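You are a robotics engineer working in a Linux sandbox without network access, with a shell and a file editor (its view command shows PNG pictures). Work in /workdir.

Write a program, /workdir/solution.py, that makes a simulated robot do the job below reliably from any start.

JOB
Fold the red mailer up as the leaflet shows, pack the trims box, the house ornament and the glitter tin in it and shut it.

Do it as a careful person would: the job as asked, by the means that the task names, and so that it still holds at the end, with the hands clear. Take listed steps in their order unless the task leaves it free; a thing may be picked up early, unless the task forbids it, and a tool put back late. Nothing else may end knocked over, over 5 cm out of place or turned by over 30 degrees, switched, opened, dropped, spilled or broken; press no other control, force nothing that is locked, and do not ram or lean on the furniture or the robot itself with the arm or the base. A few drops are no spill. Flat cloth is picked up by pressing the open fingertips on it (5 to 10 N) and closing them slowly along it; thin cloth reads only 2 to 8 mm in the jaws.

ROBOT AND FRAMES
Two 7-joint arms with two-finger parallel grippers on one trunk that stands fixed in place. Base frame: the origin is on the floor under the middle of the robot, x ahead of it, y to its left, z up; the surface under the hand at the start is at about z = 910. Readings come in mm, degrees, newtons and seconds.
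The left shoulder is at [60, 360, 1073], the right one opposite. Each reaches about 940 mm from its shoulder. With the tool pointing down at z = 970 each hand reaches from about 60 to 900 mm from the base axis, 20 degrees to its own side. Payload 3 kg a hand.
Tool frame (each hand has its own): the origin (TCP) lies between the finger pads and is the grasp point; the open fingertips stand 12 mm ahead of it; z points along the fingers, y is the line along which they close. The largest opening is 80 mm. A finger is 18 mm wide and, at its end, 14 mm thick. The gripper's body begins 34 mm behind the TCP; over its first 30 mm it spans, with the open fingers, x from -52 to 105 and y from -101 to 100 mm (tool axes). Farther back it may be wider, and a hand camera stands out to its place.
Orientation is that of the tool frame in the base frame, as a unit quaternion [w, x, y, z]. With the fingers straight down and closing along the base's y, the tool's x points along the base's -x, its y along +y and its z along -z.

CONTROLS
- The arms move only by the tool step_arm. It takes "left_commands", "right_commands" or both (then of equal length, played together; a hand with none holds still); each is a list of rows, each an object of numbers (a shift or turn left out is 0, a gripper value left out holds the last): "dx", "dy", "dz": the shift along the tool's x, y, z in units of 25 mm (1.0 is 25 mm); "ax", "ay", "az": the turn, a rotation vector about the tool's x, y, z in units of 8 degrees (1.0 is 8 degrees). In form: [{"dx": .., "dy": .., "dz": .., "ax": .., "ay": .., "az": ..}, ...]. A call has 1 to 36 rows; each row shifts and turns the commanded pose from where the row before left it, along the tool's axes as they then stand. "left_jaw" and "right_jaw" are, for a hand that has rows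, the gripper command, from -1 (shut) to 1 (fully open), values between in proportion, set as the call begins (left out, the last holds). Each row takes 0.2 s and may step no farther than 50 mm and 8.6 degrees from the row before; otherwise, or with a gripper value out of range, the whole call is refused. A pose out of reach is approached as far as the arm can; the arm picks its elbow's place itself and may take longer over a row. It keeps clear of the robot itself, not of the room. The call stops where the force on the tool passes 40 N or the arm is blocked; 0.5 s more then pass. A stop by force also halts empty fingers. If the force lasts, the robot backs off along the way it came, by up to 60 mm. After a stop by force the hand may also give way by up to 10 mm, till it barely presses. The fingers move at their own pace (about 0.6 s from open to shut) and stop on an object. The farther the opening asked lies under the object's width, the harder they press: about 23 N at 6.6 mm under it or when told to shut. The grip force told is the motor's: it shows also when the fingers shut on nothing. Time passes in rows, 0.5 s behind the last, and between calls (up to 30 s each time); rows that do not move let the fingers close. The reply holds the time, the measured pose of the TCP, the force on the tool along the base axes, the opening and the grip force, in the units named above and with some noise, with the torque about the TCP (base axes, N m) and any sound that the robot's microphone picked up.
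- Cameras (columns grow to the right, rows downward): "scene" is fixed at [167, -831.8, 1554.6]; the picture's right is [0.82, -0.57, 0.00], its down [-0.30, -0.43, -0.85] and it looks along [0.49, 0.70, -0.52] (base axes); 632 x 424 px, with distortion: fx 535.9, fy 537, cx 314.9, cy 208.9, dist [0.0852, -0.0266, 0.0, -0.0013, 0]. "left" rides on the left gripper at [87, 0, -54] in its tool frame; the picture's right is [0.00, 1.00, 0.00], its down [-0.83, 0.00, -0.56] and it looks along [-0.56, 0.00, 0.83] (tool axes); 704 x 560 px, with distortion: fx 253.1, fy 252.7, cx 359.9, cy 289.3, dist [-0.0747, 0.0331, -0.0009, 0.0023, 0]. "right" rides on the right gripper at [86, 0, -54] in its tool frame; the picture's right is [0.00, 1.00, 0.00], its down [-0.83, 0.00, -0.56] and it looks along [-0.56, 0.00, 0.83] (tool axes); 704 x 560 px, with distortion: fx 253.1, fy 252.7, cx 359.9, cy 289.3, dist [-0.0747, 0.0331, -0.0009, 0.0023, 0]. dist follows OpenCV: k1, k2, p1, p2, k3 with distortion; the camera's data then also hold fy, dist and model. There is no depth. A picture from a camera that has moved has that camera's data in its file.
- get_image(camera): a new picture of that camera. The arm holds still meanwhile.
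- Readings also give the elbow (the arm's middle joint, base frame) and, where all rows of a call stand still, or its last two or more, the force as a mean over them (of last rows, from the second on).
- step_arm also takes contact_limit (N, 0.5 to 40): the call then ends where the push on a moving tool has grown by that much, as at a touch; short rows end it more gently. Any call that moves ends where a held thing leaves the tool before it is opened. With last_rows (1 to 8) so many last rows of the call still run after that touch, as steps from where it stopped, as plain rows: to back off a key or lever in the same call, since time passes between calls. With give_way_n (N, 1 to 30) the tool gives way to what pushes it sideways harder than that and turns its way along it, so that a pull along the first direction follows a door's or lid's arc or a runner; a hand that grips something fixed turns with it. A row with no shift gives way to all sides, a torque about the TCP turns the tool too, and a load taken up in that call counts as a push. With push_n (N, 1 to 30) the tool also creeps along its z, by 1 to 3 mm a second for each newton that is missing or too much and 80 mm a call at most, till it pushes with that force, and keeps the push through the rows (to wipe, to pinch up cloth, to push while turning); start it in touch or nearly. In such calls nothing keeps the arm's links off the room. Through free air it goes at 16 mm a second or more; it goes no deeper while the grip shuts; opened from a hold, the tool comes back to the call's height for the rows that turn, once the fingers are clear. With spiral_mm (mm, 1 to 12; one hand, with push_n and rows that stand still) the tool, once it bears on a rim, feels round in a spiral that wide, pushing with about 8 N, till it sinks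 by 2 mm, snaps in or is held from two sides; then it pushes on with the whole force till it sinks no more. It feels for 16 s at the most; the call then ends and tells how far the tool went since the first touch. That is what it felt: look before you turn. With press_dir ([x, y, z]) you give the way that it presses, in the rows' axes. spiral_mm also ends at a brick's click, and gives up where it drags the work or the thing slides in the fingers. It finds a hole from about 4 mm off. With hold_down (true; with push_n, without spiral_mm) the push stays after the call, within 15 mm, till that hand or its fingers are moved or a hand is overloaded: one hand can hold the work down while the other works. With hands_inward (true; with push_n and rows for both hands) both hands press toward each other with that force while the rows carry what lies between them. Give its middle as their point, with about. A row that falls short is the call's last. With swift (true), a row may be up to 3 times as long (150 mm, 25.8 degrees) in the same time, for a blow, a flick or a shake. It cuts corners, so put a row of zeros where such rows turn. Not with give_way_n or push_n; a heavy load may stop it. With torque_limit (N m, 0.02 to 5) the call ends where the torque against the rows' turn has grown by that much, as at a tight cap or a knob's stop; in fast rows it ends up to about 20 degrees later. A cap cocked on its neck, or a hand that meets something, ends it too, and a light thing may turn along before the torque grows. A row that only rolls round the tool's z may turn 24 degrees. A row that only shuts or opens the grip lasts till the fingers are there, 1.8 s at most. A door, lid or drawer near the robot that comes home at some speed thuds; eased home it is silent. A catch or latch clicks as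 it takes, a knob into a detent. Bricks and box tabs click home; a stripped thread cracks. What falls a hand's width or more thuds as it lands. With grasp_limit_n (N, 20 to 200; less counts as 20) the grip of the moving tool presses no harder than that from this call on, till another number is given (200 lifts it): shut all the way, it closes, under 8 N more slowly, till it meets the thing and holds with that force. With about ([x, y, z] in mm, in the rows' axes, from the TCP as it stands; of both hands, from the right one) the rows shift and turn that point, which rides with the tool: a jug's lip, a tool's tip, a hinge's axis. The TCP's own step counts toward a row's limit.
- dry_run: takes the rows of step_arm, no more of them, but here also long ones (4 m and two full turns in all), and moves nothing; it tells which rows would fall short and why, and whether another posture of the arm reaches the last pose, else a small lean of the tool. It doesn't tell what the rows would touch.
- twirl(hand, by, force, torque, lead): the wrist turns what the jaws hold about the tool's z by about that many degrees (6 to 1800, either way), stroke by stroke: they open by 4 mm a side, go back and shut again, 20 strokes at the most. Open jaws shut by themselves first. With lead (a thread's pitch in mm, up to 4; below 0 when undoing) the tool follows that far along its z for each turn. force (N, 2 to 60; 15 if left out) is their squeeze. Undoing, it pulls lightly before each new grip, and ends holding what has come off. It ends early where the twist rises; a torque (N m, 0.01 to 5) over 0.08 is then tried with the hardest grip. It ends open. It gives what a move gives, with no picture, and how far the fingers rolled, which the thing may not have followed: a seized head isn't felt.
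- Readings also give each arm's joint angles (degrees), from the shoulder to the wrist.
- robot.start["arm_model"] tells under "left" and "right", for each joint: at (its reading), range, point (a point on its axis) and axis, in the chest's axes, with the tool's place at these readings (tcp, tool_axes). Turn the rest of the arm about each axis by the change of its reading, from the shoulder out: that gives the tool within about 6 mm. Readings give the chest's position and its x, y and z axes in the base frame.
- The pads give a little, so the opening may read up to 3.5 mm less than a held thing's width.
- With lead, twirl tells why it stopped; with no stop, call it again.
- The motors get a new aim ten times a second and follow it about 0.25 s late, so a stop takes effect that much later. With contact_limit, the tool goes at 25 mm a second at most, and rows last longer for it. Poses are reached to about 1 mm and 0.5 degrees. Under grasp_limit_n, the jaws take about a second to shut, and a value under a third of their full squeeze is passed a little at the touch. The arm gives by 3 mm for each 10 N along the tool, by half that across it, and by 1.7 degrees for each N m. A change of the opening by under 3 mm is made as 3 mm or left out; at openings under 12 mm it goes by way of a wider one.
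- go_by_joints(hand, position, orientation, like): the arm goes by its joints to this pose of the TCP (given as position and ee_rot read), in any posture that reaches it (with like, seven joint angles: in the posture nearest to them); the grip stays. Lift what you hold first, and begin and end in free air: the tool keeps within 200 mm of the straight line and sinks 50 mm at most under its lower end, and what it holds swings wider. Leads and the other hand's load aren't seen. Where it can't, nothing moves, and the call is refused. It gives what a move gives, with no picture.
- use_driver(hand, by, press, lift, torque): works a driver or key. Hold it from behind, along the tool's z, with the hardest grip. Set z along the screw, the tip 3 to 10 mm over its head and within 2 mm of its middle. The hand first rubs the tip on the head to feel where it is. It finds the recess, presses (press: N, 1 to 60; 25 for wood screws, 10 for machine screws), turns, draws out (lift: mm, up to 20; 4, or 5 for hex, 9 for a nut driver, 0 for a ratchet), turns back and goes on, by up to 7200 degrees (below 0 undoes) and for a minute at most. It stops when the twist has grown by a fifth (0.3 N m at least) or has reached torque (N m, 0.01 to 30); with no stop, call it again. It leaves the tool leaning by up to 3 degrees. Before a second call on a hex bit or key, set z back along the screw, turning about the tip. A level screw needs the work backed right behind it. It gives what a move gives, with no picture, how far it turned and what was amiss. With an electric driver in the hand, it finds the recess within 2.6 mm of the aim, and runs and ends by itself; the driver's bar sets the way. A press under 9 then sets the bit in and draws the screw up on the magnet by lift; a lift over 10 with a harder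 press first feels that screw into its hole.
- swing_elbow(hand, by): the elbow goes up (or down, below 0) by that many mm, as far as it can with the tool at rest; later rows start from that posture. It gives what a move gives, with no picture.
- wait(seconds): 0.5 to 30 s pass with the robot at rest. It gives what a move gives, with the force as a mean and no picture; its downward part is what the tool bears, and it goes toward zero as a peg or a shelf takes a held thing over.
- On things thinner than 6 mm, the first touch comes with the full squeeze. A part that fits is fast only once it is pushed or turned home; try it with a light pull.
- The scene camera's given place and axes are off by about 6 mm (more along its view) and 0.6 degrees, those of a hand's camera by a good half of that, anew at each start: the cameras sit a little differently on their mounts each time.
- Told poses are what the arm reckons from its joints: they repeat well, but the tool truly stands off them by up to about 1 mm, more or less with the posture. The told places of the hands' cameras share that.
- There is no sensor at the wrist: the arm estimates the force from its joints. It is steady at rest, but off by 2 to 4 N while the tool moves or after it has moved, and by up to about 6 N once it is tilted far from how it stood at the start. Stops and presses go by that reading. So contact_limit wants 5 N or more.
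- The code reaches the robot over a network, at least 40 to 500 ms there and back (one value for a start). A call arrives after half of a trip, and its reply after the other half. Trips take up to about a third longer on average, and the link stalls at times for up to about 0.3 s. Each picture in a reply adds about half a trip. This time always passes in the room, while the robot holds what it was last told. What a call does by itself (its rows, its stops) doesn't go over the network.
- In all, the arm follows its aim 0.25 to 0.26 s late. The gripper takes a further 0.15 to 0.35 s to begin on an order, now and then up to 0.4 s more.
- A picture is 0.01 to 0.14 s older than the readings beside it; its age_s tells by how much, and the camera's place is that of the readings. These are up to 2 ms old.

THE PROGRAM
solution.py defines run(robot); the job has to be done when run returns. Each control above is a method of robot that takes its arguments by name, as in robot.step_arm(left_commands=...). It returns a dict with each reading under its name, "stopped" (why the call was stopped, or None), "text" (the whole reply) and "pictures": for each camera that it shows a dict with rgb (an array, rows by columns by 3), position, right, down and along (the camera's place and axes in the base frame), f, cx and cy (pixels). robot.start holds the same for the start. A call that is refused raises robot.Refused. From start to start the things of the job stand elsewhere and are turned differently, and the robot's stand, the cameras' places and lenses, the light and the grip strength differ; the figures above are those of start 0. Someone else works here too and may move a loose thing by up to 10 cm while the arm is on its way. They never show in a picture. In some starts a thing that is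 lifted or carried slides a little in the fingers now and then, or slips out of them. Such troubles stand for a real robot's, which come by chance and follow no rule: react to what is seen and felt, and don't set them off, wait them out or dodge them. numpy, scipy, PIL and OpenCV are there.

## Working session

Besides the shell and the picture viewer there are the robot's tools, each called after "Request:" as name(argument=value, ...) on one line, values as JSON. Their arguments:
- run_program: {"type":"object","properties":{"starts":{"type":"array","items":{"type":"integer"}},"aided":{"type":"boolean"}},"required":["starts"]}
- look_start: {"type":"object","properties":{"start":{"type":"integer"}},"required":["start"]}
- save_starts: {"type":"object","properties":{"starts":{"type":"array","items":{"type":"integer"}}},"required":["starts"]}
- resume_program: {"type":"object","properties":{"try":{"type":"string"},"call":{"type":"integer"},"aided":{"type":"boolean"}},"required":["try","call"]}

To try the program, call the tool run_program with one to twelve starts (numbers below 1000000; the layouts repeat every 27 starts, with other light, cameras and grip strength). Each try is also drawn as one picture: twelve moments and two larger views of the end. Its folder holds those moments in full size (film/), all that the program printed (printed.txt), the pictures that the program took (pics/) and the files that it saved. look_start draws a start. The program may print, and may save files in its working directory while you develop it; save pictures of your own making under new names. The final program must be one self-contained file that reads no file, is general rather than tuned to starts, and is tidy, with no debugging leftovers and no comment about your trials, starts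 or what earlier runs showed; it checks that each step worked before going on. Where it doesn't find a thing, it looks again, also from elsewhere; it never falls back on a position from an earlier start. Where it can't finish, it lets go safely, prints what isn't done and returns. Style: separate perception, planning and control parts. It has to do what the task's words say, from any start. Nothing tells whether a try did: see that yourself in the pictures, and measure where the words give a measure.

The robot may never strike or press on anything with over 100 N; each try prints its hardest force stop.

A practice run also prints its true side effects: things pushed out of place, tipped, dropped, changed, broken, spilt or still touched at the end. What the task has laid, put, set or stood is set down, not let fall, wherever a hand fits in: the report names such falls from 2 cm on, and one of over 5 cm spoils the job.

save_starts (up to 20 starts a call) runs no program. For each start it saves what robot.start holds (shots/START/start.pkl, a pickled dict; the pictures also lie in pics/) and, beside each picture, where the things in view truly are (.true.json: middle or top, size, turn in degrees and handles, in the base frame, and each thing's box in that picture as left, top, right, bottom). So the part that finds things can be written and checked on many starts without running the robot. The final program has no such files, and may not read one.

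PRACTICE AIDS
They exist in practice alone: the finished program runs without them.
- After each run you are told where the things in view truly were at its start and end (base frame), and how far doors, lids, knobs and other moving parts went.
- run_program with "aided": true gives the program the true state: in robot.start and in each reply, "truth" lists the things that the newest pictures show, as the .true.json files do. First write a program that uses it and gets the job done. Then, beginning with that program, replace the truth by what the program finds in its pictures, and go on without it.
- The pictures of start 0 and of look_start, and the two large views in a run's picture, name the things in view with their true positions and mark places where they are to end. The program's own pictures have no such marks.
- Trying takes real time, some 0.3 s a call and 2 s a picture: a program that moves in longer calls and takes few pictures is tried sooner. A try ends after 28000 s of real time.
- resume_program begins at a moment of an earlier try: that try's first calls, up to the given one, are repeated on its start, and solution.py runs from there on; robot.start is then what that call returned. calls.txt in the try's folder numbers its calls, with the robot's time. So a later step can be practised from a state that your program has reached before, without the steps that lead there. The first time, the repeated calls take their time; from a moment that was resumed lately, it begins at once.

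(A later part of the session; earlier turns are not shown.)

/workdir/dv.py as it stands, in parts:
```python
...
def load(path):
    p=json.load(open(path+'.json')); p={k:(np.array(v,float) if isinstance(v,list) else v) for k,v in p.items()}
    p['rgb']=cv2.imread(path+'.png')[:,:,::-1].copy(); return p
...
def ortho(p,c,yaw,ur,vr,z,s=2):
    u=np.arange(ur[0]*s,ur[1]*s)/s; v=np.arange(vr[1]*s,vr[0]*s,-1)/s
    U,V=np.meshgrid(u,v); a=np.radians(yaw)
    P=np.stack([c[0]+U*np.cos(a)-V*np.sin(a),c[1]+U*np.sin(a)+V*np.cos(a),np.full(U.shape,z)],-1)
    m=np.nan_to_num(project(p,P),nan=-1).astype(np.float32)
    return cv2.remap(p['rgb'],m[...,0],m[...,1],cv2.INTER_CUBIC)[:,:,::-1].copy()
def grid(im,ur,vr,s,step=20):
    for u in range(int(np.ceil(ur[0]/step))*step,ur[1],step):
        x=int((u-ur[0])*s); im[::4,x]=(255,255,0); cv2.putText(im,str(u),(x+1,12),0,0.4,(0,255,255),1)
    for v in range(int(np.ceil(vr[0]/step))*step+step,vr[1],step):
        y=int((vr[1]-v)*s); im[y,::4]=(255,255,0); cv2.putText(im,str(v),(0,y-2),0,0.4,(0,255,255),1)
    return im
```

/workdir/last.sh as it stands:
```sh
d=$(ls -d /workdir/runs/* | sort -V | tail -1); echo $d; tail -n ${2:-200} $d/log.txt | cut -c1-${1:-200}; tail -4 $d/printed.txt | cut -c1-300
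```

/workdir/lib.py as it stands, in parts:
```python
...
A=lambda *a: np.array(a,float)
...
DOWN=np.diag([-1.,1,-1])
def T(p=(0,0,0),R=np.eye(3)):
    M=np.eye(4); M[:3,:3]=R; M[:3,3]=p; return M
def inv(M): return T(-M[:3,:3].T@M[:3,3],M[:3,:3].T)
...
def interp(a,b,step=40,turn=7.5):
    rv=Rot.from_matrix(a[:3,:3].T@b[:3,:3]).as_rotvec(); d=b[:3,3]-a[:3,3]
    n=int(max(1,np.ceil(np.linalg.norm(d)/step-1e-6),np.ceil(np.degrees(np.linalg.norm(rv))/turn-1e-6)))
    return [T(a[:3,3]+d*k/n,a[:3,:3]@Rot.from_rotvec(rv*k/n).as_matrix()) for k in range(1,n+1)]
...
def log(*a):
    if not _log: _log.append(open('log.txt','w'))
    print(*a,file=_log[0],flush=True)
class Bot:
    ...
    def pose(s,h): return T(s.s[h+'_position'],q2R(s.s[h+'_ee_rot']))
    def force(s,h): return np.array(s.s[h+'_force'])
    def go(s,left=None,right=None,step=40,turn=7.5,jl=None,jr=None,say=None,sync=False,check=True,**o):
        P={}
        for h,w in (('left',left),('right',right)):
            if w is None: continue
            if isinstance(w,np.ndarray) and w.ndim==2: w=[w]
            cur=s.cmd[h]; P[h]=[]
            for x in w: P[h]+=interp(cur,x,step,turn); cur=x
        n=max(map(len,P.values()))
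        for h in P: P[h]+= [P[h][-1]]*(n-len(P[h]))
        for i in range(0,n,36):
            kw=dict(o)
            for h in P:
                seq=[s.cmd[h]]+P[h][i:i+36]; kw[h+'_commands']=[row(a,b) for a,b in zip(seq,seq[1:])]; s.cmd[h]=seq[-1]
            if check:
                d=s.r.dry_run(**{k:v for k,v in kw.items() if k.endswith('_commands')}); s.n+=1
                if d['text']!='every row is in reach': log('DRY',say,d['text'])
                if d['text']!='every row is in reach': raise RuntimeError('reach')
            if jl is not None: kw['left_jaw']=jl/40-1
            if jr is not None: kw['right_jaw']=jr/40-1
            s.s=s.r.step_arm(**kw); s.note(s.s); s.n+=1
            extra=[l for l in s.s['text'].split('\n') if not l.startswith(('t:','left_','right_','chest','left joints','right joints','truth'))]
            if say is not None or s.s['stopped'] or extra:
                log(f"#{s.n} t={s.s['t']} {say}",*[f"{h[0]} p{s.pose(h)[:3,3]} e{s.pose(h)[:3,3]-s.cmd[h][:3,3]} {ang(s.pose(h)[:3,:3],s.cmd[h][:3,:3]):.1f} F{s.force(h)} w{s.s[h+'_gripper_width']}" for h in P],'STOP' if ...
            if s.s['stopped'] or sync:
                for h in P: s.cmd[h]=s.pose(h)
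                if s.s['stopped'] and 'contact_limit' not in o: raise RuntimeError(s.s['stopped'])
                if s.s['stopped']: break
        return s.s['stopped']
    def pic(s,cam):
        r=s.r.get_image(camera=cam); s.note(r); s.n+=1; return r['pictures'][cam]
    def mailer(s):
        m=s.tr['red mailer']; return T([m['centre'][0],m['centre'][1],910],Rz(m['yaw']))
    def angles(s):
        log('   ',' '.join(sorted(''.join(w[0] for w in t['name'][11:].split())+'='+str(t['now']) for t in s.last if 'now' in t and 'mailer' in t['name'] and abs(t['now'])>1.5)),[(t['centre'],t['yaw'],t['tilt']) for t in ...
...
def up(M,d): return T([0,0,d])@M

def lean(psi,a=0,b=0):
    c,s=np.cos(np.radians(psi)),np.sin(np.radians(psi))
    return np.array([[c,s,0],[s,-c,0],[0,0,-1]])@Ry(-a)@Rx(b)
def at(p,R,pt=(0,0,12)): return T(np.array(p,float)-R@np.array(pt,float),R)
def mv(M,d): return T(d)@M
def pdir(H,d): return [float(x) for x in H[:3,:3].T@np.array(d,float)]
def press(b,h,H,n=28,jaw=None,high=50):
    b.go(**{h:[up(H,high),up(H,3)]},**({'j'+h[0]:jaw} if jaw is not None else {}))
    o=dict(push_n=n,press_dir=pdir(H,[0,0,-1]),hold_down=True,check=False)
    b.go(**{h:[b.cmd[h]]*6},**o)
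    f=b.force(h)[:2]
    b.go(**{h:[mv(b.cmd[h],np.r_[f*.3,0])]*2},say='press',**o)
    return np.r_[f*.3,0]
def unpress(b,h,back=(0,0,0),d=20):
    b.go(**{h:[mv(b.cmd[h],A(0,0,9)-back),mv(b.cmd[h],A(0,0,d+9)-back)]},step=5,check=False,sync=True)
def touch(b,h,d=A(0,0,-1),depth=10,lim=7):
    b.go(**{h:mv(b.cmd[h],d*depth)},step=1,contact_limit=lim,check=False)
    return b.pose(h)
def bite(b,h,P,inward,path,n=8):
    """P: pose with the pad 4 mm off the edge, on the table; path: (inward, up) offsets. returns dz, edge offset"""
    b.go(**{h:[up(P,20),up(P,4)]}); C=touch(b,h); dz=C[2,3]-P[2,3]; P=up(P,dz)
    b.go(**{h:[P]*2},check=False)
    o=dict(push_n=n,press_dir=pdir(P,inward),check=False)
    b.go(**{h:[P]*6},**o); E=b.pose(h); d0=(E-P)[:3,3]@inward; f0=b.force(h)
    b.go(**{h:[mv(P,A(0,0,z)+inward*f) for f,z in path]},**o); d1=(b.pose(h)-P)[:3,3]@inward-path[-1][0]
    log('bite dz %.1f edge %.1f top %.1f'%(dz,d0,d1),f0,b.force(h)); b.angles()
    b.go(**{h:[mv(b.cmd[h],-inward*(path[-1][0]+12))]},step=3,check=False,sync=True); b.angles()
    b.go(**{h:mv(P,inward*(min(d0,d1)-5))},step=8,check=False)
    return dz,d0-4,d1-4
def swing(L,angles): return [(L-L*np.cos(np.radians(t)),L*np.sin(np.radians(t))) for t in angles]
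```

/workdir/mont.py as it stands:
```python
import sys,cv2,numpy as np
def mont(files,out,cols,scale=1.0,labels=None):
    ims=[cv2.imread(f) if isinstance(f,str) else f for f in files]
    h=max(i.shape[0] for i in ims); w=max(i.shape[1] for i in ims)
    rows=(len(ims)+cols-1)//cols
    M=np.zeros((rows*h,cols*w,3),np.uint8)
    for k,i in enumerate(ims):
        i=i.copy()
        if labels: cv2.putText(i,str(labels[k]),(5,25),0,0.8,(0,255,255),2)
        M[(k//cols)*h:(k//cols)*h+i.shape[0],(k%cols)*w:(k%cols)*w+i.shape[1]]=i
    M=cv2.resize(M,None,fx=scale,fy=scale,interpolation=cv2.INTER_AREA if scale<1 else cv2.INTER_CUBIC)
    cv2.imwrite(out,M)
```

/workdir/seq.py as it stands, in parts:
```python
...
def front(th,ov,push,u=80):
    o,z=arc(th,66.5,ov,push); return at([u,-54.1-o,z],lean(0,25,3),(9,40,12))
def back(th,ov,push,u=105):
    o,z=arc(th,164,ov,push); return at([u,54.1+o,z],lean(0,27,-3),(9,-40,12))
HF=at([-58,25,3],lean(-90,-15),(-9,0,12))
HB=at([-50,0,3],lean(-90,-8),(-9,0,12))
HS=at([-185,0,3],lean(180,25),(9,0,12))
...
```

```bash
cd /workdir && sh last.sh 130
```

```text
/workdir/runs/025_start2
#2 t=3.9 above l p[ 651.2  184.2 1046.3] e[-0.2  0.9 -0.6] 0.3 F[-1.1  0.6 -0.2] w80.0 r p[540.5  52.  987.8] e[-0.6  0.7  0.4] 0.
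#6 t=9.8 press l p[651.4 183.7 927. ] e[ 4.5 -0.8 -2.9] 1.1 F[ 1.4 -0.9 28.1] w80.0 
#10 t=15.4 None r p[541.4  50.5 927.4] e[-0.7 -0.7  6. ] 0.2 F[0.6 0.8 1.4] w80.0 STOP stopped in row 10 (right hand): the force o
bite dz 0.0 edge 4.0 top 6.4 [-12.4  -2.2   4.7] [-9.8 -3.6  2.1]
    fw=27.2 [([632.0, 126.0, 911.0], -90.0, 0)]
    fw=7.7 [([632.0, 126.0, 911.0], -90.0, 0)]
#17 t=30.6 in r p[549.6  51.  927.7] e[-0.6  0.1 -0.5] 0.2 F[-1.6  2.6  1.2] w80.0 
    fw=7.7 [([632.0, 126.0, 911.0], -90.0, 0)]
#19 t=36.2 60 r p[577.   51.  974.6] e[-1.9  1.1 -0.3] 0.2 F[-5.4  3.2  0.7] w80.0 
    fw=54.6 [([632.0, 126.0, 911.0], -90.0, 0)]
#21 t=40.9 135 r p[650.6  47.6 969.2] e[-0.2  0.2  1.5] 0.3 F[-2.5  3.   4.2] w80.0 
    fw=130.5 [([632.0, 126.0, 911.0], -90.0, 0)]
#23 t=42.9 140 r p[653.9  47.5 966.1] e[-0.2  0.2  1.8] 0.2 F[-3.3  3.8  5.4] w80.0 
    fw=135.2 [([632.0, 126.0, 911.0], -90.0, 0)]
#25 t=44.8 143 r p[655.6  47.4 964.8] e[-0.4  0.1  2.7] 0.3 F[-3.4  2.4  7. ] w80.0 
    fw=137.3 lfe=-4.8 rfe=-4.8 [([632.0, 126.0, 911.0], -90.0, 0)]
#27 t=46.8 146 r p[656.9  47.6 963.1] e[-0.8  0.4  3.3] 0.4 F[-3.8  2.2  7.9] w80.0 
    fw=139.7 lfe=-9.5 rfe=-9.5 [([632.0, 126.0, 911.0], -90.0, 0)]
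#29 t=51.4 back r p[581.1  50.  975.4] e[ 0.2  0.1 -0.3] 0.4 F[0.  1.5 0.9] w80.0 
    fw=80.5 [([632.0, 126.0, 911.0], -90.0, 0)]
#32 t=55.5 None l p[652.1 183.6 927.2] e[  0.7   0.3 -31.7] 1.8 F[ 0.9 -0.6  1.3] w80.0 STOP stops so far: 1, the hardest at 40 N 
  File "/workdir/lib.py", line 58, in go
    if s.s['stopped'] and 'contact_limit' not in o: raise RuntimeError(s.s['stopped'])
                                                    ^^^^^^^^^^^^^^^^^^^^^^^^^^^^^^^^^^
RuntimeError: stopped in row 2 (left hand): the force on the tool passed its limit at 40 N (the readings are from after the stop); the commanded pose is now the measured one
```

```bash
cd /workdir && python3 - <<'E'
s=open('lib.py').read()
s=s.replace('''    b.go(**{h:[mv(b.cmd[h],A(0,0,9)-back),mv(b.cmd[h],A(0,0,d+9)-back)]},step=5,check=False,sync=True)
''','''    for i in range(3):
        try: return b.go(**{h:[mv(b.cmd[h],A(0,0,9)-back),mv(b.cmd[h],A(0,0,d+9)-back)]},step=3,check=False,sync=True)
        except RuntimeError: back=A(0,0,0)
''')
open('lib.py','w').write(s)
E
cat >> seq.py <<'E'
def s_move(b,M,N):
    G=at([40,-62,48],lean(0,0,9),(0,0,0))
    b.go(left=at([480,330,1120],DOWN)); b.go(right=[up(M@G,70),M@G],jr=36,say='at wall')
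    b.go(right=[b.cmd['right']]*4,jr=0,check=False,say='grip')
    b.go(right=N@G,step=10,turn=3,say='moved'); b.go(right=[b.cmd['right']]*3,jr=30,check=False); b.go(right=up(N@G,90)); b.pic('right'); b.angles()
def s_back(b,M):
    V=M[:3,1]; B=lambda *a:M@back(*a)
    b.go(right=up(B(0,-.8,-5),50),left=up(M@HB,90),jr=80,say='above')
    k=press(b,'left',M@HB,25); b.pic('right')
    dz,d,d1=bite(b,'right',B(0,-.8,-4),-V,swing(164,np.r_[.5:6:.7,6:34:1.5]),n=7)
    B=lambda *a:mv(M@back(*a),A(0,0,dz)-V*(d-.5))
    unpress(b,'left',k,90)
    b.go(left=up(M@HS,70)); k=press(b,'left',M@HS,25,jaw=60)
    b.go(right=B(8,12,1),step=2,say='in'); b.angles()
    b.go(right=[B(t,12,np.interp(t,[20,45],[1,0])) for t in np.r_[9:30:1.5,30:61:3]],say='60'); b.angles()
    b.go(right=[B(t,np.interp(t,[60,90],[12,16]),0) for t in np.arange(60,136,4)],say='135'); b.angles()
    for t in (142,149,155): b.go(right=[B(t,16,0)]*3,step=8,say=str(t)); b.angles()
    b.go(right=[B(t,16,-3) for t in np.arange(150,60,-5)],say='back'); b.angles()
    b.go(right=mv(b.cmd['right'],A(0,0,30)+M[:3,0]*80)); b.pic('right'); b.angles()
E
cat > solution.py <<'E'
import sys; sys.path.insert(0,'/workdir')
from seq import *
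def run(robot):
    b=Bot(robot); M=T([632,126,910],Rz(-90)); unpress(b,'left',d=60)
    N=T([595,126,910],Rz(-90)); s_move(b,M,N); s_back(b,b.mailer())
E
```

```text
(no output)
```

Request:
resume_program(try="025_start2", call=32, aided=true)

```text
start 2: the program ran to its end; ended at 158 s after 51 calls; force stops 1, the hardest at 40 N; side effects: mailer left inner is still touched; picture: runs/026_start2/film.png
truly, at the start (base frame, mm): red mailer middle [630.0, 126.0, 911.0], turned -92.0 degrees; trims box middle [798.0, -95.0, 919.0], turned 25.0 degrees; red mailer inside top [634.0, 126.0, 913.0], turned -92.0 degrees; house ornament middle [500.0, -160.0, 919.0], turned -166.0 degrees; glitter tin middle [640.0, -185.0, 919.0], turned -36.0 degrees; red door gable middle [502.0, -350.0, 975.0], turned -135.0 degrees; window wall middle [442.0, -290.0, 949.0], turned -135.0 degrees; window wall middle [472.0, -320.0, 949.0], turned -135.0 degrees; snowy tree middle [565.0, -257.0, 957.0], turned -90.0 degrees; blue window gable middle [531.0, -380.0, 975.0], turned -135.0 degrees; red mailer left front ear middle [546.0, 248.0, 911.0], turned to -0.0 degrees (shut 90.0, open 0.0); red mailer front wall middle [542.0, 129.0, 911.0], turned to 0.0 degrees (shut 90.0, open 0.0); snowy tree middle [618.0, -310.0, 957.0], turned -90.0 degrees; red mailer left outer wall middle [633.0, 259.0, 911.0], turned to -0.0 degrees (shut 90.0, open 0.0); wall holder middle [487.0, -335.0, 919.0], turned -135.0 degrees; red mailer left wall top middle [634.0, 296.0, 911.0], turned to 0.0 degrees (shut 90.0, open 0.0)
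truly, at the end (base frame, mm): red mailer middle [594.0, 126.0, 912.0], turned -90.0 degrees; trims box middle [792.0, -95.0, 919.0], turned 25.0 degrees; red mailer inside top [598.0, 126.0, 913.0], turned -90.0 degrees; house ornament middle [500.0, -160.0, 919.0], turned -166.0 degrees; glitter tin middle [640.0, -185.0, 919.0], turned -36.0 degrees; red mailer left wall top middle [593.0, 296.0, 911.0], turned to -0.9 degrees (shut 90.0, open 0.0); red mailer left inner wall middle [593.0, 333.0, 911.0], turned to 1.0 degrees (shut 90.0, open 0.0); red mailer left outer wall middle [594.0, 259.0, 911.0], turned to -0.0 degrees (shut 90.0, open 0.0); red mailer left front ear middle [534.0, 245.0, 944.0], turned to -1.2 degrees (shut 90.0, open 0.0); red mailer left back ear middle [680.0, 245.0, 912.0], turned to 0.0 degrees (shut 90.0, open 0.0); dishwasher tablet middle [620.0, 460.0, 917.0], turned -66.0 degrees; red mailer left lid wing middle [768.0, 239.0, 912.0], turned to 0.0 degrees (shut 90.0, open 0.0); red mailer right back ear middle [681.0, 8.0, 912.0], turned to 0.0 degrees (shut 90.0, open 0.0); red mailer front wall middle [534.0, 126.0, 945.0], turned to 80.4 degrees (shut 90.0, open 0.0); red mailer right wall top middle [594.0, -44.0, 912.0], turned to -0.0 degrees (shut 90.0, open 0.0); red mailer right inner wall middle [595.0, -80.0, 912.0], turned to -0.0 degrees (shut 90.0, open 0.0)
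truly, parts that move: red mailer left front ear turns from 90 (shut) to 0 (open) degrees: -0 at the start, -9.6 to -0 on the way, -1.2 at the end; red mailer front wall turns from 90 (shut) to 0 (open) degrees: 0 at the start, 0 to 139.7 on the way, 80.4 at the end; red mailer left outer wall turns from 90 (shut) to 0 (open) degrees: -0 at the start, -0 to -0 on the way, -0 at the end; red mailer left wall top turns from 90 (shut) to 0 (open) degrees: 0 at the start, -0.9 to 0 on the way, -0.9 at the end; red mailer right front ear turns from 90 (shut) to 0 (open) degrees: -0 at the start, -9.6 to -0 on the way, -1.2 at the end; red mailer right outer wall turns from 90 (shut) to 0 (open) degrees: -0 at the start, -0 to 0.1 on the way, 0 at the end; red mailer right wall top turns from 90 (shut) to 0 (open) degrees: 0 at the start, 0 to 0 on the way, -0 at the end; red mailer back wall turns from 90 (shut) to 0 (open) degrees: -0 at the start, -0 to -0 on the way, 0 at the end
```

```bash
cd /workdir && sh last.sh 130
```

```text
/workdir/runs/026_start2
#1 t=61.0 None l p[652.4 183.9 995.7] e[ 0.4  0.2 -0.5] 0.1 F[-1.3  2.3 -0.9] w80.0  stops so far: 1, the hardest at 40 N
#3 t=64.6 None l p[ 480.3  329.2 1131.7] e[ 0.3 -0.8 -0.3] 0.3 F[-1.6  1.2 -0.5] w80.0  stops so far: 1, the hardest at 40 N
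#5 t=68.0 at wall r p[569.8  85.1 958.3] e[-0.2 -0.9  0.3] 0.1 F[1.2 0.  1.8] w36.1  stops so far: 1, the hardest at 40 N
#6 t=70.1 grip r p[569.8  85.  958.3] e[-0.2 -1.   0.3] 0.1 F[ 1.2 -0.2  1.9] w2.8  stops so far: 1, the hardest at 40 N
#8 t=72.3 moved r p[532.8  84.6 958.5] e[-0.2 -1.4  0.5] 0.2 F[1.2 1.3 2.5] w2.8  stops so far: 1, the hardest at 40 N
#9 t=74.3 None r p[532.6  84.4 958.1] e[-0.4 -1.6  0.1] 0.2 F[ 0.3  0.8 -0.3] w29.7  stops so far: 1, the hardest at 40 N
#11 t=76.5 None r p[ 532.9   84.7 1047.8] e[-0.1 -1.3 -0.2] 0.1 F[ 0.6  0.8 -0.1] w29.7  stops so far: 1, the hardest at 40 N
    fw=80.5 [([594.0, 126.0, 912.0], -90.0, 0)]
#14 t=80.8 above l p[ 587.   175.6 1017. ] e[ 0.2 -0.4  0.9] 0.3 F[-1.7  1.8 -0.7] w80.0 r p[777.2  22.2 977.7] e[-0.6 -0.4  0.3] 
#16 t=82.8 None l p[586.8 175.8 930.1] e[ 0.  -0.2  1. ] 0.2 F[-2.2  1.   0.2] w80.0  stops so far: 1, the hardest at 40 N
#17 t=85.0 None l p[587.8 175.8 926.3] e[ 1.  -0.2 -2.8] 0.8 F[-9.9  3.5 24.7] w80.0  stops so far: 1, the hardest at 40 N
#18 t=86.4 press l p[587.4 175.8 926.3] e[ 3.6 -1.2 -2.8] 1.1 F[-2.1  0.  20.4] w80.0  stops so far: 1, the hardest at 40 N
#21 t=89.0 None r p[775.4  21.6 933. ] e[-1.4 -1.   1.6] 0.3 F[-0.3  2.1  0.9] w80.0  stops so far: 1, the hardest at 40 N
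#22 t=92.2 None r p[775.1  21.6 927. ] e[-1.7 -1.   5.6] 0.6 F[-0.4  2.7  1.7] w80.0 STOP stops so far: 1, the hardest at 40 N sto
#23 t=93.6 None r p[777.6  22.1 927.8] e[ 0.8 -0.5  0.8] 0.2 F[-1.4  1.7  3.1] w80.0  stops so far: 1, the hardest at 40 N
#24 t=95.7 None r p[769.4  21.6 928.7] e[-7.4 -1.   1.7] 0.3 F[3.8 1.5 3.2] w80.0  stops so far: 1, the hardest at 40 N
#25 t=102.1 None r p[ 689.5   21.4 1016.4] e[-60.8  -1.2   0.1] 0.6 F[0.1 1.6 0.6] w80.0  stops so far: 1, the hardest at 40 N
bite dz -0.4 edge 7.4 top 60.8 [3.8 1.5 3.2] [0.1 1.6 0.6]
    fw=80.5 [([594.0, 126.0, 911.0], -90.0, 0)]
#26 t=106.4 None r p[ 727.9   20.8 1015.9] e[-60.9  -1.8  -0.4] 0.6 F[-0.3  1.6  1.5] w80.0  stops so far: 1, the hardest at 40 N
    fw=80.4 [([594.0, 126.0, 911.0], -90.0, 0)]
#27 t=110.0 None r p[774.1  22.9 927.9] e[-0.3  0.3  0.9] 0.3 F[-0.3  2.7  4.2] w80.0  stops so far: 1, the hardest at 40 N
#28 t=117.8 None l p[ 587.5  176.1 1013. ] e[  0.7   0.1 -15.1] 0.4 F[-2.5  0.2 -3.5] w80.0  stops so far: 1, the hardest at 40 N
#30 t=121.8 None l p[593.9 307.2 996.9] e[-0.1 -0.7 -0.8] 0.4 F[-1.8 -1.3  0.2] w80.0  stops so far: 1, the hardest at 40 N
#32 t=123.8 None l p[593.8 306.6 930.4] e[-0.2 -1.3 -0.3] 0.4 F[-0.4 -1.3  0. ] w60.0  stops so far: 1, the hardest at 40 N
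#33 t=126.0 None l p[593.9 307.1 927.6] e[-0.1 -0.8 -3.1] 0.3 F[-9.4 -1.4 24.1] w59.8  stops so far: 1, the hardest at 40 N
#34 t=127.4 press l p[593.9 307.1 927.7] e[ 2.7 -0.4 -3. ] 0.3 F[-1.1 -0.7 24.4] w59.8  stops so far: 1, the hardest at 40 N
#36 t=130.2 in r p[768.1  23.2 937.2] e[0.6 0.6 0.2] 0.3 F[0.1 1.1 1.1] w80.0  stops so far: 1, the hardest at 40 N
     [([594.0, 126.0, 912.0], -90.0, 0)]
#38 t=136.6 60 r p[ 689.9   22.5 1057.2] e[ 0.7 -0.1  0.2] 0.3 F[0.2 0.9 0.8] w80.0  stops so far: 1, the hardest at 40 N
     [([594.0, 126.0, 912.0], -90.0, 0)]
#40 t=142.0 135 r p[ 507.8   23.9 1038.2] e[-0.2  1.3 -0.5] 0.3 F[0.6 2.8 1.9] w80.0  stops so far: 1, the hardest at 40 N
    fw=80.4 [([594.0, 126.0, 912.0], -90.0, 0)]
#42 t=144.7 142 r p[ 490.4   24.2 1020. ] e[0.2 1.6 0. ] 0.3 F[0.8 2.7 1.2] w80.0  stops so far: 1, the hardest at 40 N
    fw=80.4 [([594.0, 126.0, 912.0], -90.0, 0)]
#44 t=147.0 149 r p[ 480.4   24.5 1004.6] e[ 0.6  1.9 -0.6] 0.3 F[0.8 2.5 0.6] w80.0  stops so far: 1, the hardest at 40 N
    fw=80.4 [([594.0, 126.0, 912.0], -90.0, 0)]
#46 t=149.2 155 r p[472.8  24.  991.4] e[ 0.4  1.4 -0.2] 0.3 F[0.9 2.7 1.8] w80.0  stops so far: 1, the hardest at 40 N
    fw=80.4 [([594.0, 126.0, 912.0], -90.0, 0)]
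#48 t=154.2 back r p[ 680.3   23.  1059.7] e[ 0.7  0.4 -0. ] 0.3 F[-0.3  2.5  1. ] w80.0  stops so far: 1, the hardest at 40 N
     [([594.0, 126.0, 912.0], -90.0, 0)]
#50 t=157.0 None r p[ 679.6  -55.7 1089.7] e[ 0.   1.7 -0. ] 0.3 F[-0.1  1.8  1.6] w80.0  stops so far: 1, the hardest at 40 N
    fw=80.4 [([594.0, 126.0, 912.0], -90.0, 0)]
```

```bash
cd /workdir && sed -i "s/('t:','left_'/('stops so','t:','left_'/; s/e\[:110\] for e in extra/e[:90] for e in extra if 'by as much as was asked' not in e/" lib.py && python3 - <<'E'
s=open('seq.py').read()
s=s.replace("at([u,54.1+o,z],lean(0,27,-3),(9,-40,12))","at([u,54.1+o,z],lean(0,np.interp(th,[12,45],[14,27]),-3),(9,-40,12))")
open('seq.py','w').write(s)
E
cat > solution.py <<'E'
import sys; sys.path.insert(0,'/workdir')
from seq import *
def run(robot):
    b=Bot(robot); b.pic('right'); s_back(b,b.mailer())
E
```

```text
(no output)
```

Request:
resume_program(try="026_start2", call=43, aided=true)

```text
start 2: the program ran to its end; ended at 157 s after 40 calls; force stops 1, the hardest at 40 N; side effects: mailer left inner is still touched; picture: runs/027_start2/film.png
truly, at the start (base frame, mm): red mailer middle [630.0, 126.0, 911.0], turned -92.0 degrees; trims box middle [798.0, -95.0, 919.0], turned 25.0 degrees; red mailer inside top [634.0, 126.0, 913.0], turned -92.0 degrees; house ornament middle [500.0, -160.0, 919.0], turned -166.0 degrees; glitter tin middle [640.0, -185.0, 919.0], turned -36.0 degrees; red door gable middle [502.0, -350.0, 975.0], turned -135.0 degrees; window wall middle [442.0, -290.0, 949.0], turned -135.0 degrees; window wall middle [472.0, -320.0, 949.0], turned -135.0 degrees; snowy tree middle [565.0, -257.0, 957.0], turned -90.0 degrees; blue window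 gable middle [531.0, -380.0, 975.0], turned -135.0 degrees; red mailer left front ear middle [546.0, 248.0, 911.0], turned to -0.0 degrees (shut 90.0, open 0.0); red mailer front wall middle [542.0, 129.0, 911.0], turned to 0.0 degrees (shut 90.0, open 0.0); snowy tree middle [618.0, -310.0, 957.0], turned -90.0 degrees; red mailer left outer wall middle [633.0, 259.0, 911.0], turned to -0.0 degrees (shut 90.0, open 0.0); wall holder middle [487.0, -335.0, 919.0], turned -135.0 degrees; red mailer left wall top middle [634.0, 296.0, 911.0], turned to 0.0 degrees (shut 90.0, open 0.0)
truly, at the end (base frame, mm): red mailer middle [594.0, 126.0, 912.0], turned -90.0 degrees; trims box middle [798.0, -95.0, 919.0], turned 25.0 degrees; red mailer inside top [598.0, 126.0, 913.0], turned -90.0 degrees; house ornament middle [500.0, -160.0, 919.0], turned -166.0 degrees; glitter tin middle [640.0, -185.0, 919.0], turned -36.0 degrees; red mailer left wall top middle [594.0, 296.0, 911.0], turned to -0.9 degrees (shut 90.0, open 0.0); red mailer left inner wall middle [594.0, 333.0, 911.0], turned to 1.1 degrees (shut 90.0, open 0.0); red mailer left outer wall middle [594.0, 259.0, 912.0], turned to -0.0 degrees (shut 90.0, open 0.0); red mailer left front ear middle [534.0, 245.0, 944.0], turned to -1.2 degrees (shut 90.0, open 0.0); red mailer left back ear middle [680.0, 245.0, 912.0], turned to 0.0 degrees (shut 90.0, open 0.0); red mailer left lid wing middle [768.0, 239.0, 912.0], turned to 0.0 degrees (shut 90.0, open 0.0); red mailer right back ear middle [681.0, 7.0, 912.0], turned to 0.0 degrees (shut 90.0, open 0.0); red mailer front wall middle [534.0, 126.0, 945.0], turned to 80.1 degrees (shut 90.0, open 0.0); red mailer right wall top middle [594.0, -44.0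, 912.0], turned to -0.0 degrees (shut 90.0, open 0.0); red mailer right inner wall middle [595.0, -80.0, 912.0], turned to -0.0 degrees (shut 90.0, open 0.0); red mailer back wall middle [682.0, 126.0, 912.0], turned to -0.0 degrees (shut 90.0, open 0.0)
truly, parts that move: red mailer left front ear turns from 90 (shut) to 0 (open) degrees: -0 at the start, -1.2 to -0 on the way, -1.2 at the end; red mailer front wall turns from 90 (shut) to 0 (open) degrees: 0 at the start, 0 to 81 on the way, 80.1 at the end; red mailer left outer wall turns from 90 (shut) to 0 (open) degrees: -0 at the start, -0 to -0 on the way, -0 at the end; red mailer left wall top turns from 90 (shut) to 0 (open) degrees: 0 at the start, -0.9 to 0 on the way, -0.9 at the end; red mailer back wall turns from 90 (shut) to 0 (open) degrees: 0 at the start, 0 to 0 on the way, -0 at the end; red mailer left back ear turns from 90 (shut) to 0 (open) degrees: 0 at the start, 0 to 0 on the way, 0 at the end; red mailer right front ear turns from 90 (shut) to 0 (open) degrees: -1.2 at the start, -1.2 to -1.2 on the way, -1.2 at the end; red mailer left inner wall turns from 90 (shut) to 0 (open) degrees: 0 at the start, 0 to 1.1 on the way, 1.1 at the end
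```

```bash
cd /workdir && sh last.sh 130
```

```text
/workdir/runs/027_start2
#3 t=81.0 above l p[ 586.4  177.3 1016. ] e[-0.4  1.3 -0.1] 0.5 F[-2.5 -0.7 -1.8] w80.0 r p[776.4  25.2 976.2] e[-1.4 -1.1 -0.4] 0
#7 t=86.5 press l p[586.4 177.6 926.2] e[ 3.7  0.5 -2.9] 1.3 F[-1.2  0.6 21.6] w80.0 
#11 t=91.7 None r p[777.5  25.5 926.9] e[ 0.7 -0.8  6.3] 0.5 F[0.4 1.7 1.1] w80.0 STOP
bite dz 0.3 edge 4.9 top 48.0 [4.4 1.4 2.7] [0.5 0.  0.9]
    fw=80.4 [([594.0, 126.0, 911.0], -90.0, 0)]
    fw=80.4 [([594.0, 126.0, 911.0], -90.0, 0)]
#23 t=126.4 press l p[593.7 308.5 927.7] e[ 2.6  0.9 -3. ] 0.3 F[ 2.6 -1.2 23.8] w60.0 
#25 t=129.2 in r p[769.7  25.8 936.7] e[-0.3 -0.5 -0.2] 0.2 F[0.6 1.  0.2] w80.0 
     [([594.0, 126.0, 912.0], -90.0, 0)]
#27 t=135.7 60 r p[ 691.4   22.2 1057.4] e[-0.3 -0.4 -0.3] 0.2 F[1.  1.4 2.4] w80.0 
     [([594.0, 126.0, 912.0], -90.0, 0)]
#29 t=141.1 135 r p[ 510.5   22.3 1039.2] e[ 0.  -0.3 -0.2] 0.2 F[0.7 2.  1.9] w80.0 
    fw=80.4 [([594.0, 126.0, 912.0], -90.0, 0)]
#31 t=143.7 142 r p[ 492.8   23.  1020.6] e[ 0.1  0.4 -0.1] 0.2 F[0.9 2.  1.6] w80.0 
    fw=80.4 [([594.0, 126.0, 912.0], -90.0, 0)]
#33 t=146.1 149 r p[ 482.3   22.9 1005.7] e[-0.   0.3 -0.2] 0.2 F[0.7 1.6 1.3] w80.0 
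    fw=80.4 [([594.0, 126.0, 912.0], -90.0, 0)]
#35 t=149.0 155 r p[475.5  22.7 992.2] e[ 0.6  0.1 -0.1] 0.5 F[ 0.4 -0.8  4.5] w79.8 
    fw=80.1 [([594.0, 126.0, 912.0], -90.0, 0)]
#37 t=154.1 back r p[ 682.4   23.3 1059.3] e[ 0.3  0.7 -1.1] 0.2 F[0.  2.4 1.3] w80.0 
     [([594.0, 126.0, 912.0], -90.0, 0)]
    fw=80.1 [([594.0, 126.0, 912.0], -90.0, 0)]
```

```bash
cd /workdir && cat > solution.py <<'E'
import sys; sys.path.insert(0,'/workdir')
from seq import *
def run(robot):
    b=Bot(robot); b.pic('right'); M=b.mailer(); V=M[:3,1]; h='right'; b.go(right=[up(b.cmd[h],10)],sync=True,check=False)
    def rep(t):
        Q=inv(M)@b.pose(h); log(t,(Q@[9,-40,12,1])[:3],'back %.1f other %.1f'%((Q@[9,-54,12,1])[2],(Q@[9,40,12,1])[2]),b.force(h),[b.tr['red mailer '+n]['now'] for n in('back wall','lid','right lid wing') if 'red mailer '+n in b.tr])
    for u,n,sink in((105,7,1.5),(105,11,1.5)):
        P=M@back(0,-.8,-4,u)
        b.go(**{h:[up(P,20),up(P,4)]}); b.pic('right'); rep('above'); C=touch(b,h); rep('touch'); dz=C[2,3]-P[2,3]; P=up(P,dz-sink)
        b.go(**{h:[P]*2},check=False); rep('down')
        o=dict(push_n=n,press_dir=pdir(P,-V),check=False)
        b.go(**{h:[P]*6},**o); rep('in'); b.pic('right')
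        for i in range(7):
            b.go(**{h:[up(b.cmd[h],.7),up(b.cmd[h],1.4)]},**o); rep('up')
        b.go(**{h:[mv(b.cmd[h],V*15+A(0,0,10))]},step=3,check=False,sync=True)
E
```

```text
(no output)
```

Request:
resume_program(try="027_start2", call=51, aided=true)

```text
start 2: the program ran to its end; ended at 133 s after 32 calls; force stops 0; side effects: mailer is still touched; mailer left side is still touched; picture: runs/028_start2/film.png
truly, at the start (base frame, mm): red mailer middle [630.0, 126.0, 911.0], turned -92.0 degrees; trims box middle [798.0, -95.0, 919.0], turned 25.0 degrees; red mailer inside top [634.0, 126.0, 913.0], turned -92.0 degrees; house ornament middle [500.0, -160.0, 919.0], turned -166.0 degrees; glitter tin middle [640.0, -185.0, 919.0], turned -36.0 degrees; red door gable middle [502.0, -350.0, 975.0], turned -135.0 degrees; window wall middle [442.0, -290.0, 949.0], turned -135.0 degrees; window wall middle [472.0, -320.0, 949.0], turned -135.0 degrees; snowy tree middle [565.0, -257.0, 957.0], turned -90.0 degrees; blue window gable middle [531.0, -380.0, 975.0], turned -135.0 degrees; red mailer left front ear middle [546.0, 248.0, 911.0], turned to -0.0 degrees (shut 90.0, open 0.0); red mailer front wall middle [542.0, 129.0, 911.0], turned to 0.0 degrees (shut 90.0, open 0.0); snowy tree middle [618.0, -310.0, 957.0], turned -90.0 degrees; red mailer left outer wall middle [633.0, 259.0, 911.0], turned to -0.0 degrees (shut 90.0, open 0.0); wall holder middle [487.0, -335.0, 919.0], turned -135.0 degrees; red mailer left wall top middle [634.0, 296.0, 911.0], turned to 0.0 degrees (shut 90.0, open 0.0)
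truly, at the end (base frame, mm): red mailer middle [594.0, 126.0, 911.0], turned -90.0 degrees; trims box middle [798.0, -95.0, 919.0], turned 25.0 degrees; red mailer inside top [598.0, 126.0, 913.0], turned -90.0 degrees; house ornament middle [500.0, -160.0, 919.0], turned -166.0 degrees; glitter tin middle [640.0, -185.0, 919.0], turned -36.0 degrees; red mailer right lid wing middle [768.0, 14.0, 912.0], turned to -0.0 degrees (shut 90.0, open 0.0); red mailer front wall middle [534.0, 126.0, 945.0], turned to 80.4 degrees (shut 90.0, open 0.0); red mailer right back ear middle [680.0, 7.0, 912.0], turned to 0.0 degrees (shut 90.0, open 0.0); red mailer left outer wall middle [594.0, 259.0, 911.0], turned to 0.0 degrees (shut 90.0, open 0.0); red mailer left front ear middle [534.0, 245.0, 944.0], turned to -1.2 degrees (shut 90.0, open 0.0); red mailer lid middle [768.0, 126.0, 912.0], turned to -0.0 degrees (shut 90.0, open 0.0); red mailer back wall middle [682.0, 126.0, 912.0], turned to 0.0 degrees (shut 90.0, open 0.0); red mailer left back ear middle [680.0, 245.0, 912.0], turned to 0.0 degrees (shut 90.0, open 0.0); red mailer left wall top middle [594.0, 296.0, 912.0], turned to 0.0 degrees (shut 90.0, open 0.0); red mailer tuck flap middle [851.0, 126.0, 912.0], turned to 0.0 degrees (shut 90.0, open 0.0); red mailer left inner wall middle [594.0, 333.0, 912.0], turned to -0.0 degrees (shut 90.0, open 0.0)
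truly, parts that move: red mailer left front ear turns from 90 (shut) to 0 (open) degrees: -0 at the start, -1.2 to -0 on the way, -1.2 at the end; red mailer front wall turns from 90 (shut) to 0 (open) degrees: 0 at the start, 0 to 80.5 on the way, 80.4 at the end; red mailer left outer wall turns from 90 (shut) to 0 (open) degrees: -0 at the start, -0 to -0 on the way, 0 at the end; red mailer left wall top turns from 90 (shut) to 0 (open) degrees: 0 at the start, 0 to 0 on the way, 0 at the end; red mailer right front ear turns from 90 (shut) to 0 (open) degrees: -1.2 at the start, -1.2 to -1.2 on the way, -1.2 at the end; red mailer right outer wall turns from 90 (shut) to 0 (open) degrees: 0.1 at the start, 0 to 0.1 on the way, 0 at the end; red mailer right wall top turns from 90 (shut) to 0 (open) degrees: -0 at the start, -0 to -0 on the way, -0 at the end; red mailer back wall turns from 90 (shut) to 0 (open) degrees: -0 at the start, -0 to -0 on the way, 0 at the end
```

```bash
cd /workdir && sh last.sh 130; ls runs/028*/pics
```

```text
/workdir/runs/028_start2
#2 t=88.9 None r p[776.   24.9 976.6] e[  0.   0. -10.] 0.0 F[-0.7  1.7  0.7] w80.0  right hand out of reach, approached as far as
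above [105.1 222.4   4.7] back 3.9 other 9.3 [0.7 2.3 2. ] [0.0, 0.0, 0.0]
#6 t=94.1 None r p[777.5  26.7 926.8] e[0.7 0.4 6.2] 0.3 F[1.1 1.9 2.4] w80.0 STOP
touch [104.7 222.9   1.1] back 0.4 other 4.9 [1.1 1.9 2.4] [0.0, 0.0, 0.0]
down [105.  222.2   0.9] back 0.2 other 5.1 [2.1 1.7 4.9] [0.0, 0.0, 0.0]
in [105.7 217.8   0.9] back 0.2 other 5.1 [2.9 1.5 3.9] [0.0, -0.0, 0.0]
up [105.6 216.7   1. ] back 0.2 other 5.3 [5.  1.3 2.4] [0.0, -0.0, -0.0]
up [105.8 215.4   2.3] back 1.5 other 7.0 [3.1 1.  1.1] [0.0, -0.0, -0.0]
up [104.7 213.    3.6] back 2.8 other 8.3 [0.6 1.1 0.1] [0.0, -0.0, -0.0]
up [105.  209.7   5.1] back 4.3 other 9.8 [ 0.2  1.5 -0.3] [0.0, -0.0, -0.0]
up [105.  206.1   6.5] back 5.7 other 11.2 [1.1 1.4 0.2] [0.0, -0.0, -0.0]
up [105.4 203.4   7.9] back 7.1 other 12.6 [0.8 1.2 0.2] [0.0, -0.0, -0.0]
up [104.9 201.    9.2] back 8.4 other 13.9 [0.1 1.4 0.4] [0.0, -0.0, -0.0]
above [104.5 221.7   3.5] back 2.7 other 7.9 [-0.2  0.4  0.6] [0.0, -0.0, -0.0]
#21 t=116.5 None r p[778.1  26.6 926.6] e[1.3 0.3 6. ] 0.5 F[-0.5  0.5  1.4] w80.0 STOP
touch [104.8 223.5   1. ] back 0.4 other 4.5 [-0.5  0.5  1.4] [0.0, -0.0, -0.0]
down [105.  222.1   1. ] back 0.3 other 5.0 [ 0.5 -0.5  3.7] [0.0, -0.0, -0.0]
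in [105.3 215.2   1.9] back 1.3 other 5.6 [7.4 0.  4. ] [0.0, -0.0, -0.0]
up [104.7 212.1   3.2] back 2.5 other 7.0 [ 1.9 -1.4  4.6] [0.0, -0.0, -0.0]
up [103.8 208.1   3.5] back 2.8 other 7.5 [ 2.1 -0.2  2.8] [0.0, -0.0, -0.0]
up [104.2 204.2   3.6] back 2.9 other 7.8 [1.6 0.8 1.7] [0.0, -0.0, -0.0]
up [104.8 199.3   5. ] back 4.3 other 9.5 [-0.4  1.1 -0.1] [0.0, -0.0, -0.0]
up [104.7 192.7   5.8] back 5.0 other 10.4 [0.3 0.7 1.1] [0.0, -0.0, -0.0]
up [104.  185.6   7.5] back 6.7 other 12.1 [-0.2  0.9  0.1] [0.0, -0.0, -0.0]
up [104.1 180.5   9.5] back 8.8 other 14.0 [-0.2  0.5  0.1] [0.0, -0.0, -0.0]
070_right.json
070_right.png
071_right.json
071_right.png
075_right.json
075_right.png
080_right.json
080_right.png
094_right.json
094_right.png
099_right.json
099_right.png
```

```bash
cd /workdir && python3 - <<'E'
s=open('seq.py').read()
s=s.replace("lean(0,np.interp(th,[12,45],[14,27]),-3)","lean(np.interp(th,[35,60],[-20,0]),np.interp(th,[35,60],[14,27]),-3)")
s=s.replace("lean(0,25,3)","lean(np.interp(th,[35,60],[3,0]),25,3)")
s=s.replace("dz,d,d1=bite(b,'right',B(0,-.8,-4),-V,swing(164,np.r_[.5:6:.7,6:34:1.5]),n=7)","dz,d,d1=bite(b,'right',B(0,-.8,-4),-V,swing(164,np.r_[.5:6:.7,6:38:1.5]),n=8,normal=M[:3,:3]@A(-.2,-.98,0))")
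open('seq.py','w').write(s)
s=open('lib.py').read()
s=s.replace("path,n=8):","path,n=8,normal=None):").replace("press_dir=pdir(P,inward),check=False)\n    b.go(**{h:[P]*6}","press_dir=pdir(P,inward if normal is None else normal),check=False)\n    b.go(**{h:[P]*10}").replace("dz=C[2,3]-P[2,3]; P=up(P,dz)\n    b.go(**{h:[P]*2},check=False)","dz=C[2,3]-P[2,3]; P=up(P,dz-.5)\n    b.go(**{h:[P]*2},check=False)")
open('lib.py','w').write(s)
E
cat > solution.py <<'E'
import sys; sys.path.insert(0,'/workdir')
from seq import *
def run(robot):
    b=Bot(robot); b.pic('right'); s_back(b,b.mailer())
E
```

```text
(no output)
```

Request:
resume_program(try="026_start2", call=43, aided=true)

```text
start 2: the program ran to its end; ended at 159 s after 40 calls; force stops 0; side effects: mailer left inner is still touched; picture: runs/029_start2/film.png
truly, at the start (base frame, mm): red mailer middle [630.0, 126.0, 911.0], turned -92.0 degrees; trims box middle [798.0, -95.0, 919.0], turned 25.0 degrees; red mailer inside top [634.0, 126.0, 913.0], turned -92.0 degrees; house ornament middle [500.0, -160.0, 919.0], turned -166.0 degrees; glitter tin middle [640.0, -185.0, 919.0], turned -36.0 degrees; red door gable middle [502.0, -350.0, 975.0], turned -135.0 degrees; window wall middle [442.0, -290.0, 949.0], turned -135.0 degrees; window wall middle [472.0, -320.0, 949.0], turned -135.0 degrees; snowy tree middle [565.0, -257.0, 957.0], turned -90.0 degrees; blue window gable middle [531.0, -380.0, 975.0], turned -135.0 degrees; red mailer left front ear middle [546.0, 248.0, 911.0], turned to -0.0 degrees (shut 90.0, open 0.0); red mailer front wall middle [542.0, 129.0, 911.0], turned to 0.0 degrees (shut 90.0, open 0.0); snowy tree middle [618.0, -310.0, 957.0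], turned -90.0 degrees; red mailer left outer wall middle [633.0, 259.0, 911.0], turned to -0.0 degrees (shut 90.0, open 0.0); wall holder middle [487.0, -335.0, 919.0], turned -135.0 degrees; red mailer left wall top middle [634.0, 296.0, 911.0], turned to 0.0 degrees (shut 90.0, open 0.0)
truly, at the end (base frame, mm): red mailer middle [594.0, 126.0, 912.0], turned -90.0 degrees; trims box middle [798.0, -95.0, 919.0], turned 25.0 degrees; red mailer inside top [598.0, 126.0, 913.0], turned -90.0 degrees; house ornament middle [500.0, -160.0, 919.0], turned -166.0 degrees; glitter tin middle [640.0, -185.0, 919.0], turned -36.0 degrees; red mailer left wall top middle [594.0, 296.0, 911.0], turned to -1.0 degrees (shut 90.0, open 0.0); red mailer left inner wall middle [594.0, 333.0, 911.0], turned to 1.1 degrees (shut 90.0, open 0.0); red mailer left outer wall middle [594.0, 259.0, 912.0], turned to -0.0 degrees (shut 90.0, open 0.0); red mailer left front ear middle [533.0, 245.0, 943.0], turned to -1.2 degrees (shut 90.0, open 0.0); red mailer left back ear middle [681.0, 245.0, 912.0], turned to 1.1 degrees (shut 90.0, open 0.0); dishwasher tablet middle [620.0, 460.0, 917.0], turned -66.0 degrees; red mailer right back ear middle [680.0, 7.0, 912.0], turned to 0.0 degrees (shut 90.0, open 0.0); red mailer left lid wing middle [768.0, 238.0, 912.0], turned to 0.0 degrees (shut 90.0, open 0.0); red mailer front wall middle [533.0, 126.0, 945.0], turned to 78.6 degrees (shut 90.0, open 0.0); red mailer right wall top middle [593.0, -44.0, 912.0], turned to -0.0 degrees (shut 90.0, open 0.0); red mailer right inner wall middle [593.0, -81.0, 912.0], turned to -0.0 degrees (shut 90.0, open 0.0)
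truly, parts that move: red mailer left front ear turns from 90 (shut) to 0 (open) degrees: -0 at the start, -1.2 to -0 on the way, -1.2 at the end; red mailer front wall turns from 90 (shut) to 0 (open) degrees: 0 at the start, 0 to 80.5 on the way, 78.6 at the end; red mailer left outer wall turns from 90 (shut) to 0 (open) degrees: -0 at the start, -0 to -0 on the way, -0 at the end; red mailer left wall top turns from 90 (shut) to 0 (open) degrees: 0 at the start, -1 to 0 on the way, -1 at the end; red mailer right front ear turns from 90 (shut) to 0 (open) degrees: -1.2 at the start, -1.2 to -1.2 on the way, -1.2 at the end; red mailer right outer wall turns from 90 (shut) to 0 (open) degrees: 0.1 at the start, 0 to 0.1 on the way, 0 at the end; red mailer right wall top turns from 90 (shut) to 0 (open) degrees: -0 at the start, -0 to -0 on the way, -0 at the end; red mailer back wall turns from 90 (shut) to 0 (open) degrees: -0 at the start, -0 to 0.1 on the way, 0 at the end
```

```bash
cd /workdir && sh last.sh 130
```

```text
/workdir/runs/029_start2
#3 t=81.1 above l p[ 586.6  177.4 1016. ] e[-0.2  1.4 -0.1] 0.5 F[-1.8  0.1 -1.5] w80.0 r p[781.7  38.9 976.5] e[-0.3 -0.6 -0.1] 0
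#7 t=86.7 press l p[586.8 177.3 926.4] e[ 3.9  0.1 -2.7] 1.3 F[-0.6  0.5 20.2] w80.0 
#11 t=92.3 None r p[781.2  38.4 926.7] e[ 0.2 -1.1  6.1] 0.4 F[1.3 1.8 0.4] w80.0 STOP
bite dz 0.1 edge 7.5 top 33.4 [8.8 1.4 2.1] [-0.5  1.8 -0.4]
    fw=80.4 [([594.0, 126.0, 911.0], -90.0, 0)]
    fw=80.4 [([594.0, 126.0, 911.0], -90.0, 0)]
#23 t=128.9 press l p[593.4 308.7 927.5] e[ 1.8  1.1 -3.2] 0.2 F[-0.9 -1.9 25. ] w59.8 
#25 t=131.7 in r p[772.5  39.2 936.9] e[ 0.9 -0.3  0.2] 0.4 F[0.1 2.3 0.4] w80.0 
     [([594.0, 126.0, 912.0], -90.0, 0)]
#27 t=138.8 60 r p[ 690.5   22.2 1056.5] e[ 1.4 -0.4 -1. ] 0.2 F[-0.5  1.2  0.9] w80.0 
     [([594.0, 126.0, 912.0], -90.0, 0)]
#29 t=144.2 135 r p[ 508.5   22.  1038. ] e[ 0.6 -0.6 -1.2] 0.3 F[0.4 2.1 0.6] w80.0 
    fw=80.3 [([594.0, 126.0, 912.0], -90.0, 0)]
#31 t=146.8 142 r p[ 491.1   22.3 1019.7] e[ 1.  -0.3 -0.8] 0.3 F[0.7 2.2 0.7] w80.0 
    fw=80.3 [([594.0, 126.0, 912.0], -90.0, 0)]
#33 t=149.2 149 r p[ 480.6   22.  1004.3] e[ 0.9 -0.6 -1.4] 0.3 F[0.9 1.9 1.9] w80.0 
    fw=80.3 [([594.0, 126.0, 912.0], -90.0, 0)]
#35 t=151.3 155 r p[473.4  22.1 991.9] e[ 1.1 -0.5 -0.2] 0.5 F[0.2 2.7 4.9] w79.8 
    fw=78.6 [([594.0, 126.0, 912.0], -90.0, 0)]
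#37 t=156.5 back r p[ 680.4   22.5 1059.1] e[ 0.9 -0.1 -1.1] 0.2 F[0.  1.8 1.2] w80.0 
     [([594.0, 126.0, 912.0], -90.0, 0)]
    fw=78.6 [([594.0, 126.0, 912.0], -90.0, 0)]
```

```bash
cd /workdir && python3 - <<'E'
from dv import *
p=load('runs/028_start2/pics/070_right'); a=grid(ortho(p,(594,126),-90,(40,170),(110,300),913,4),(40,170),(110,300),4,10)
p=load('runs/028_start2/pics/075_right'); b=p['rgb'][250:500,150:400,::-1]; b=cv2.resize(b,None,fx=3,fy=3,interpolation=cv2.INTER_CUBIC)
mont([a,b],'view/a.png',2)
E
```

```text
(no output)
```

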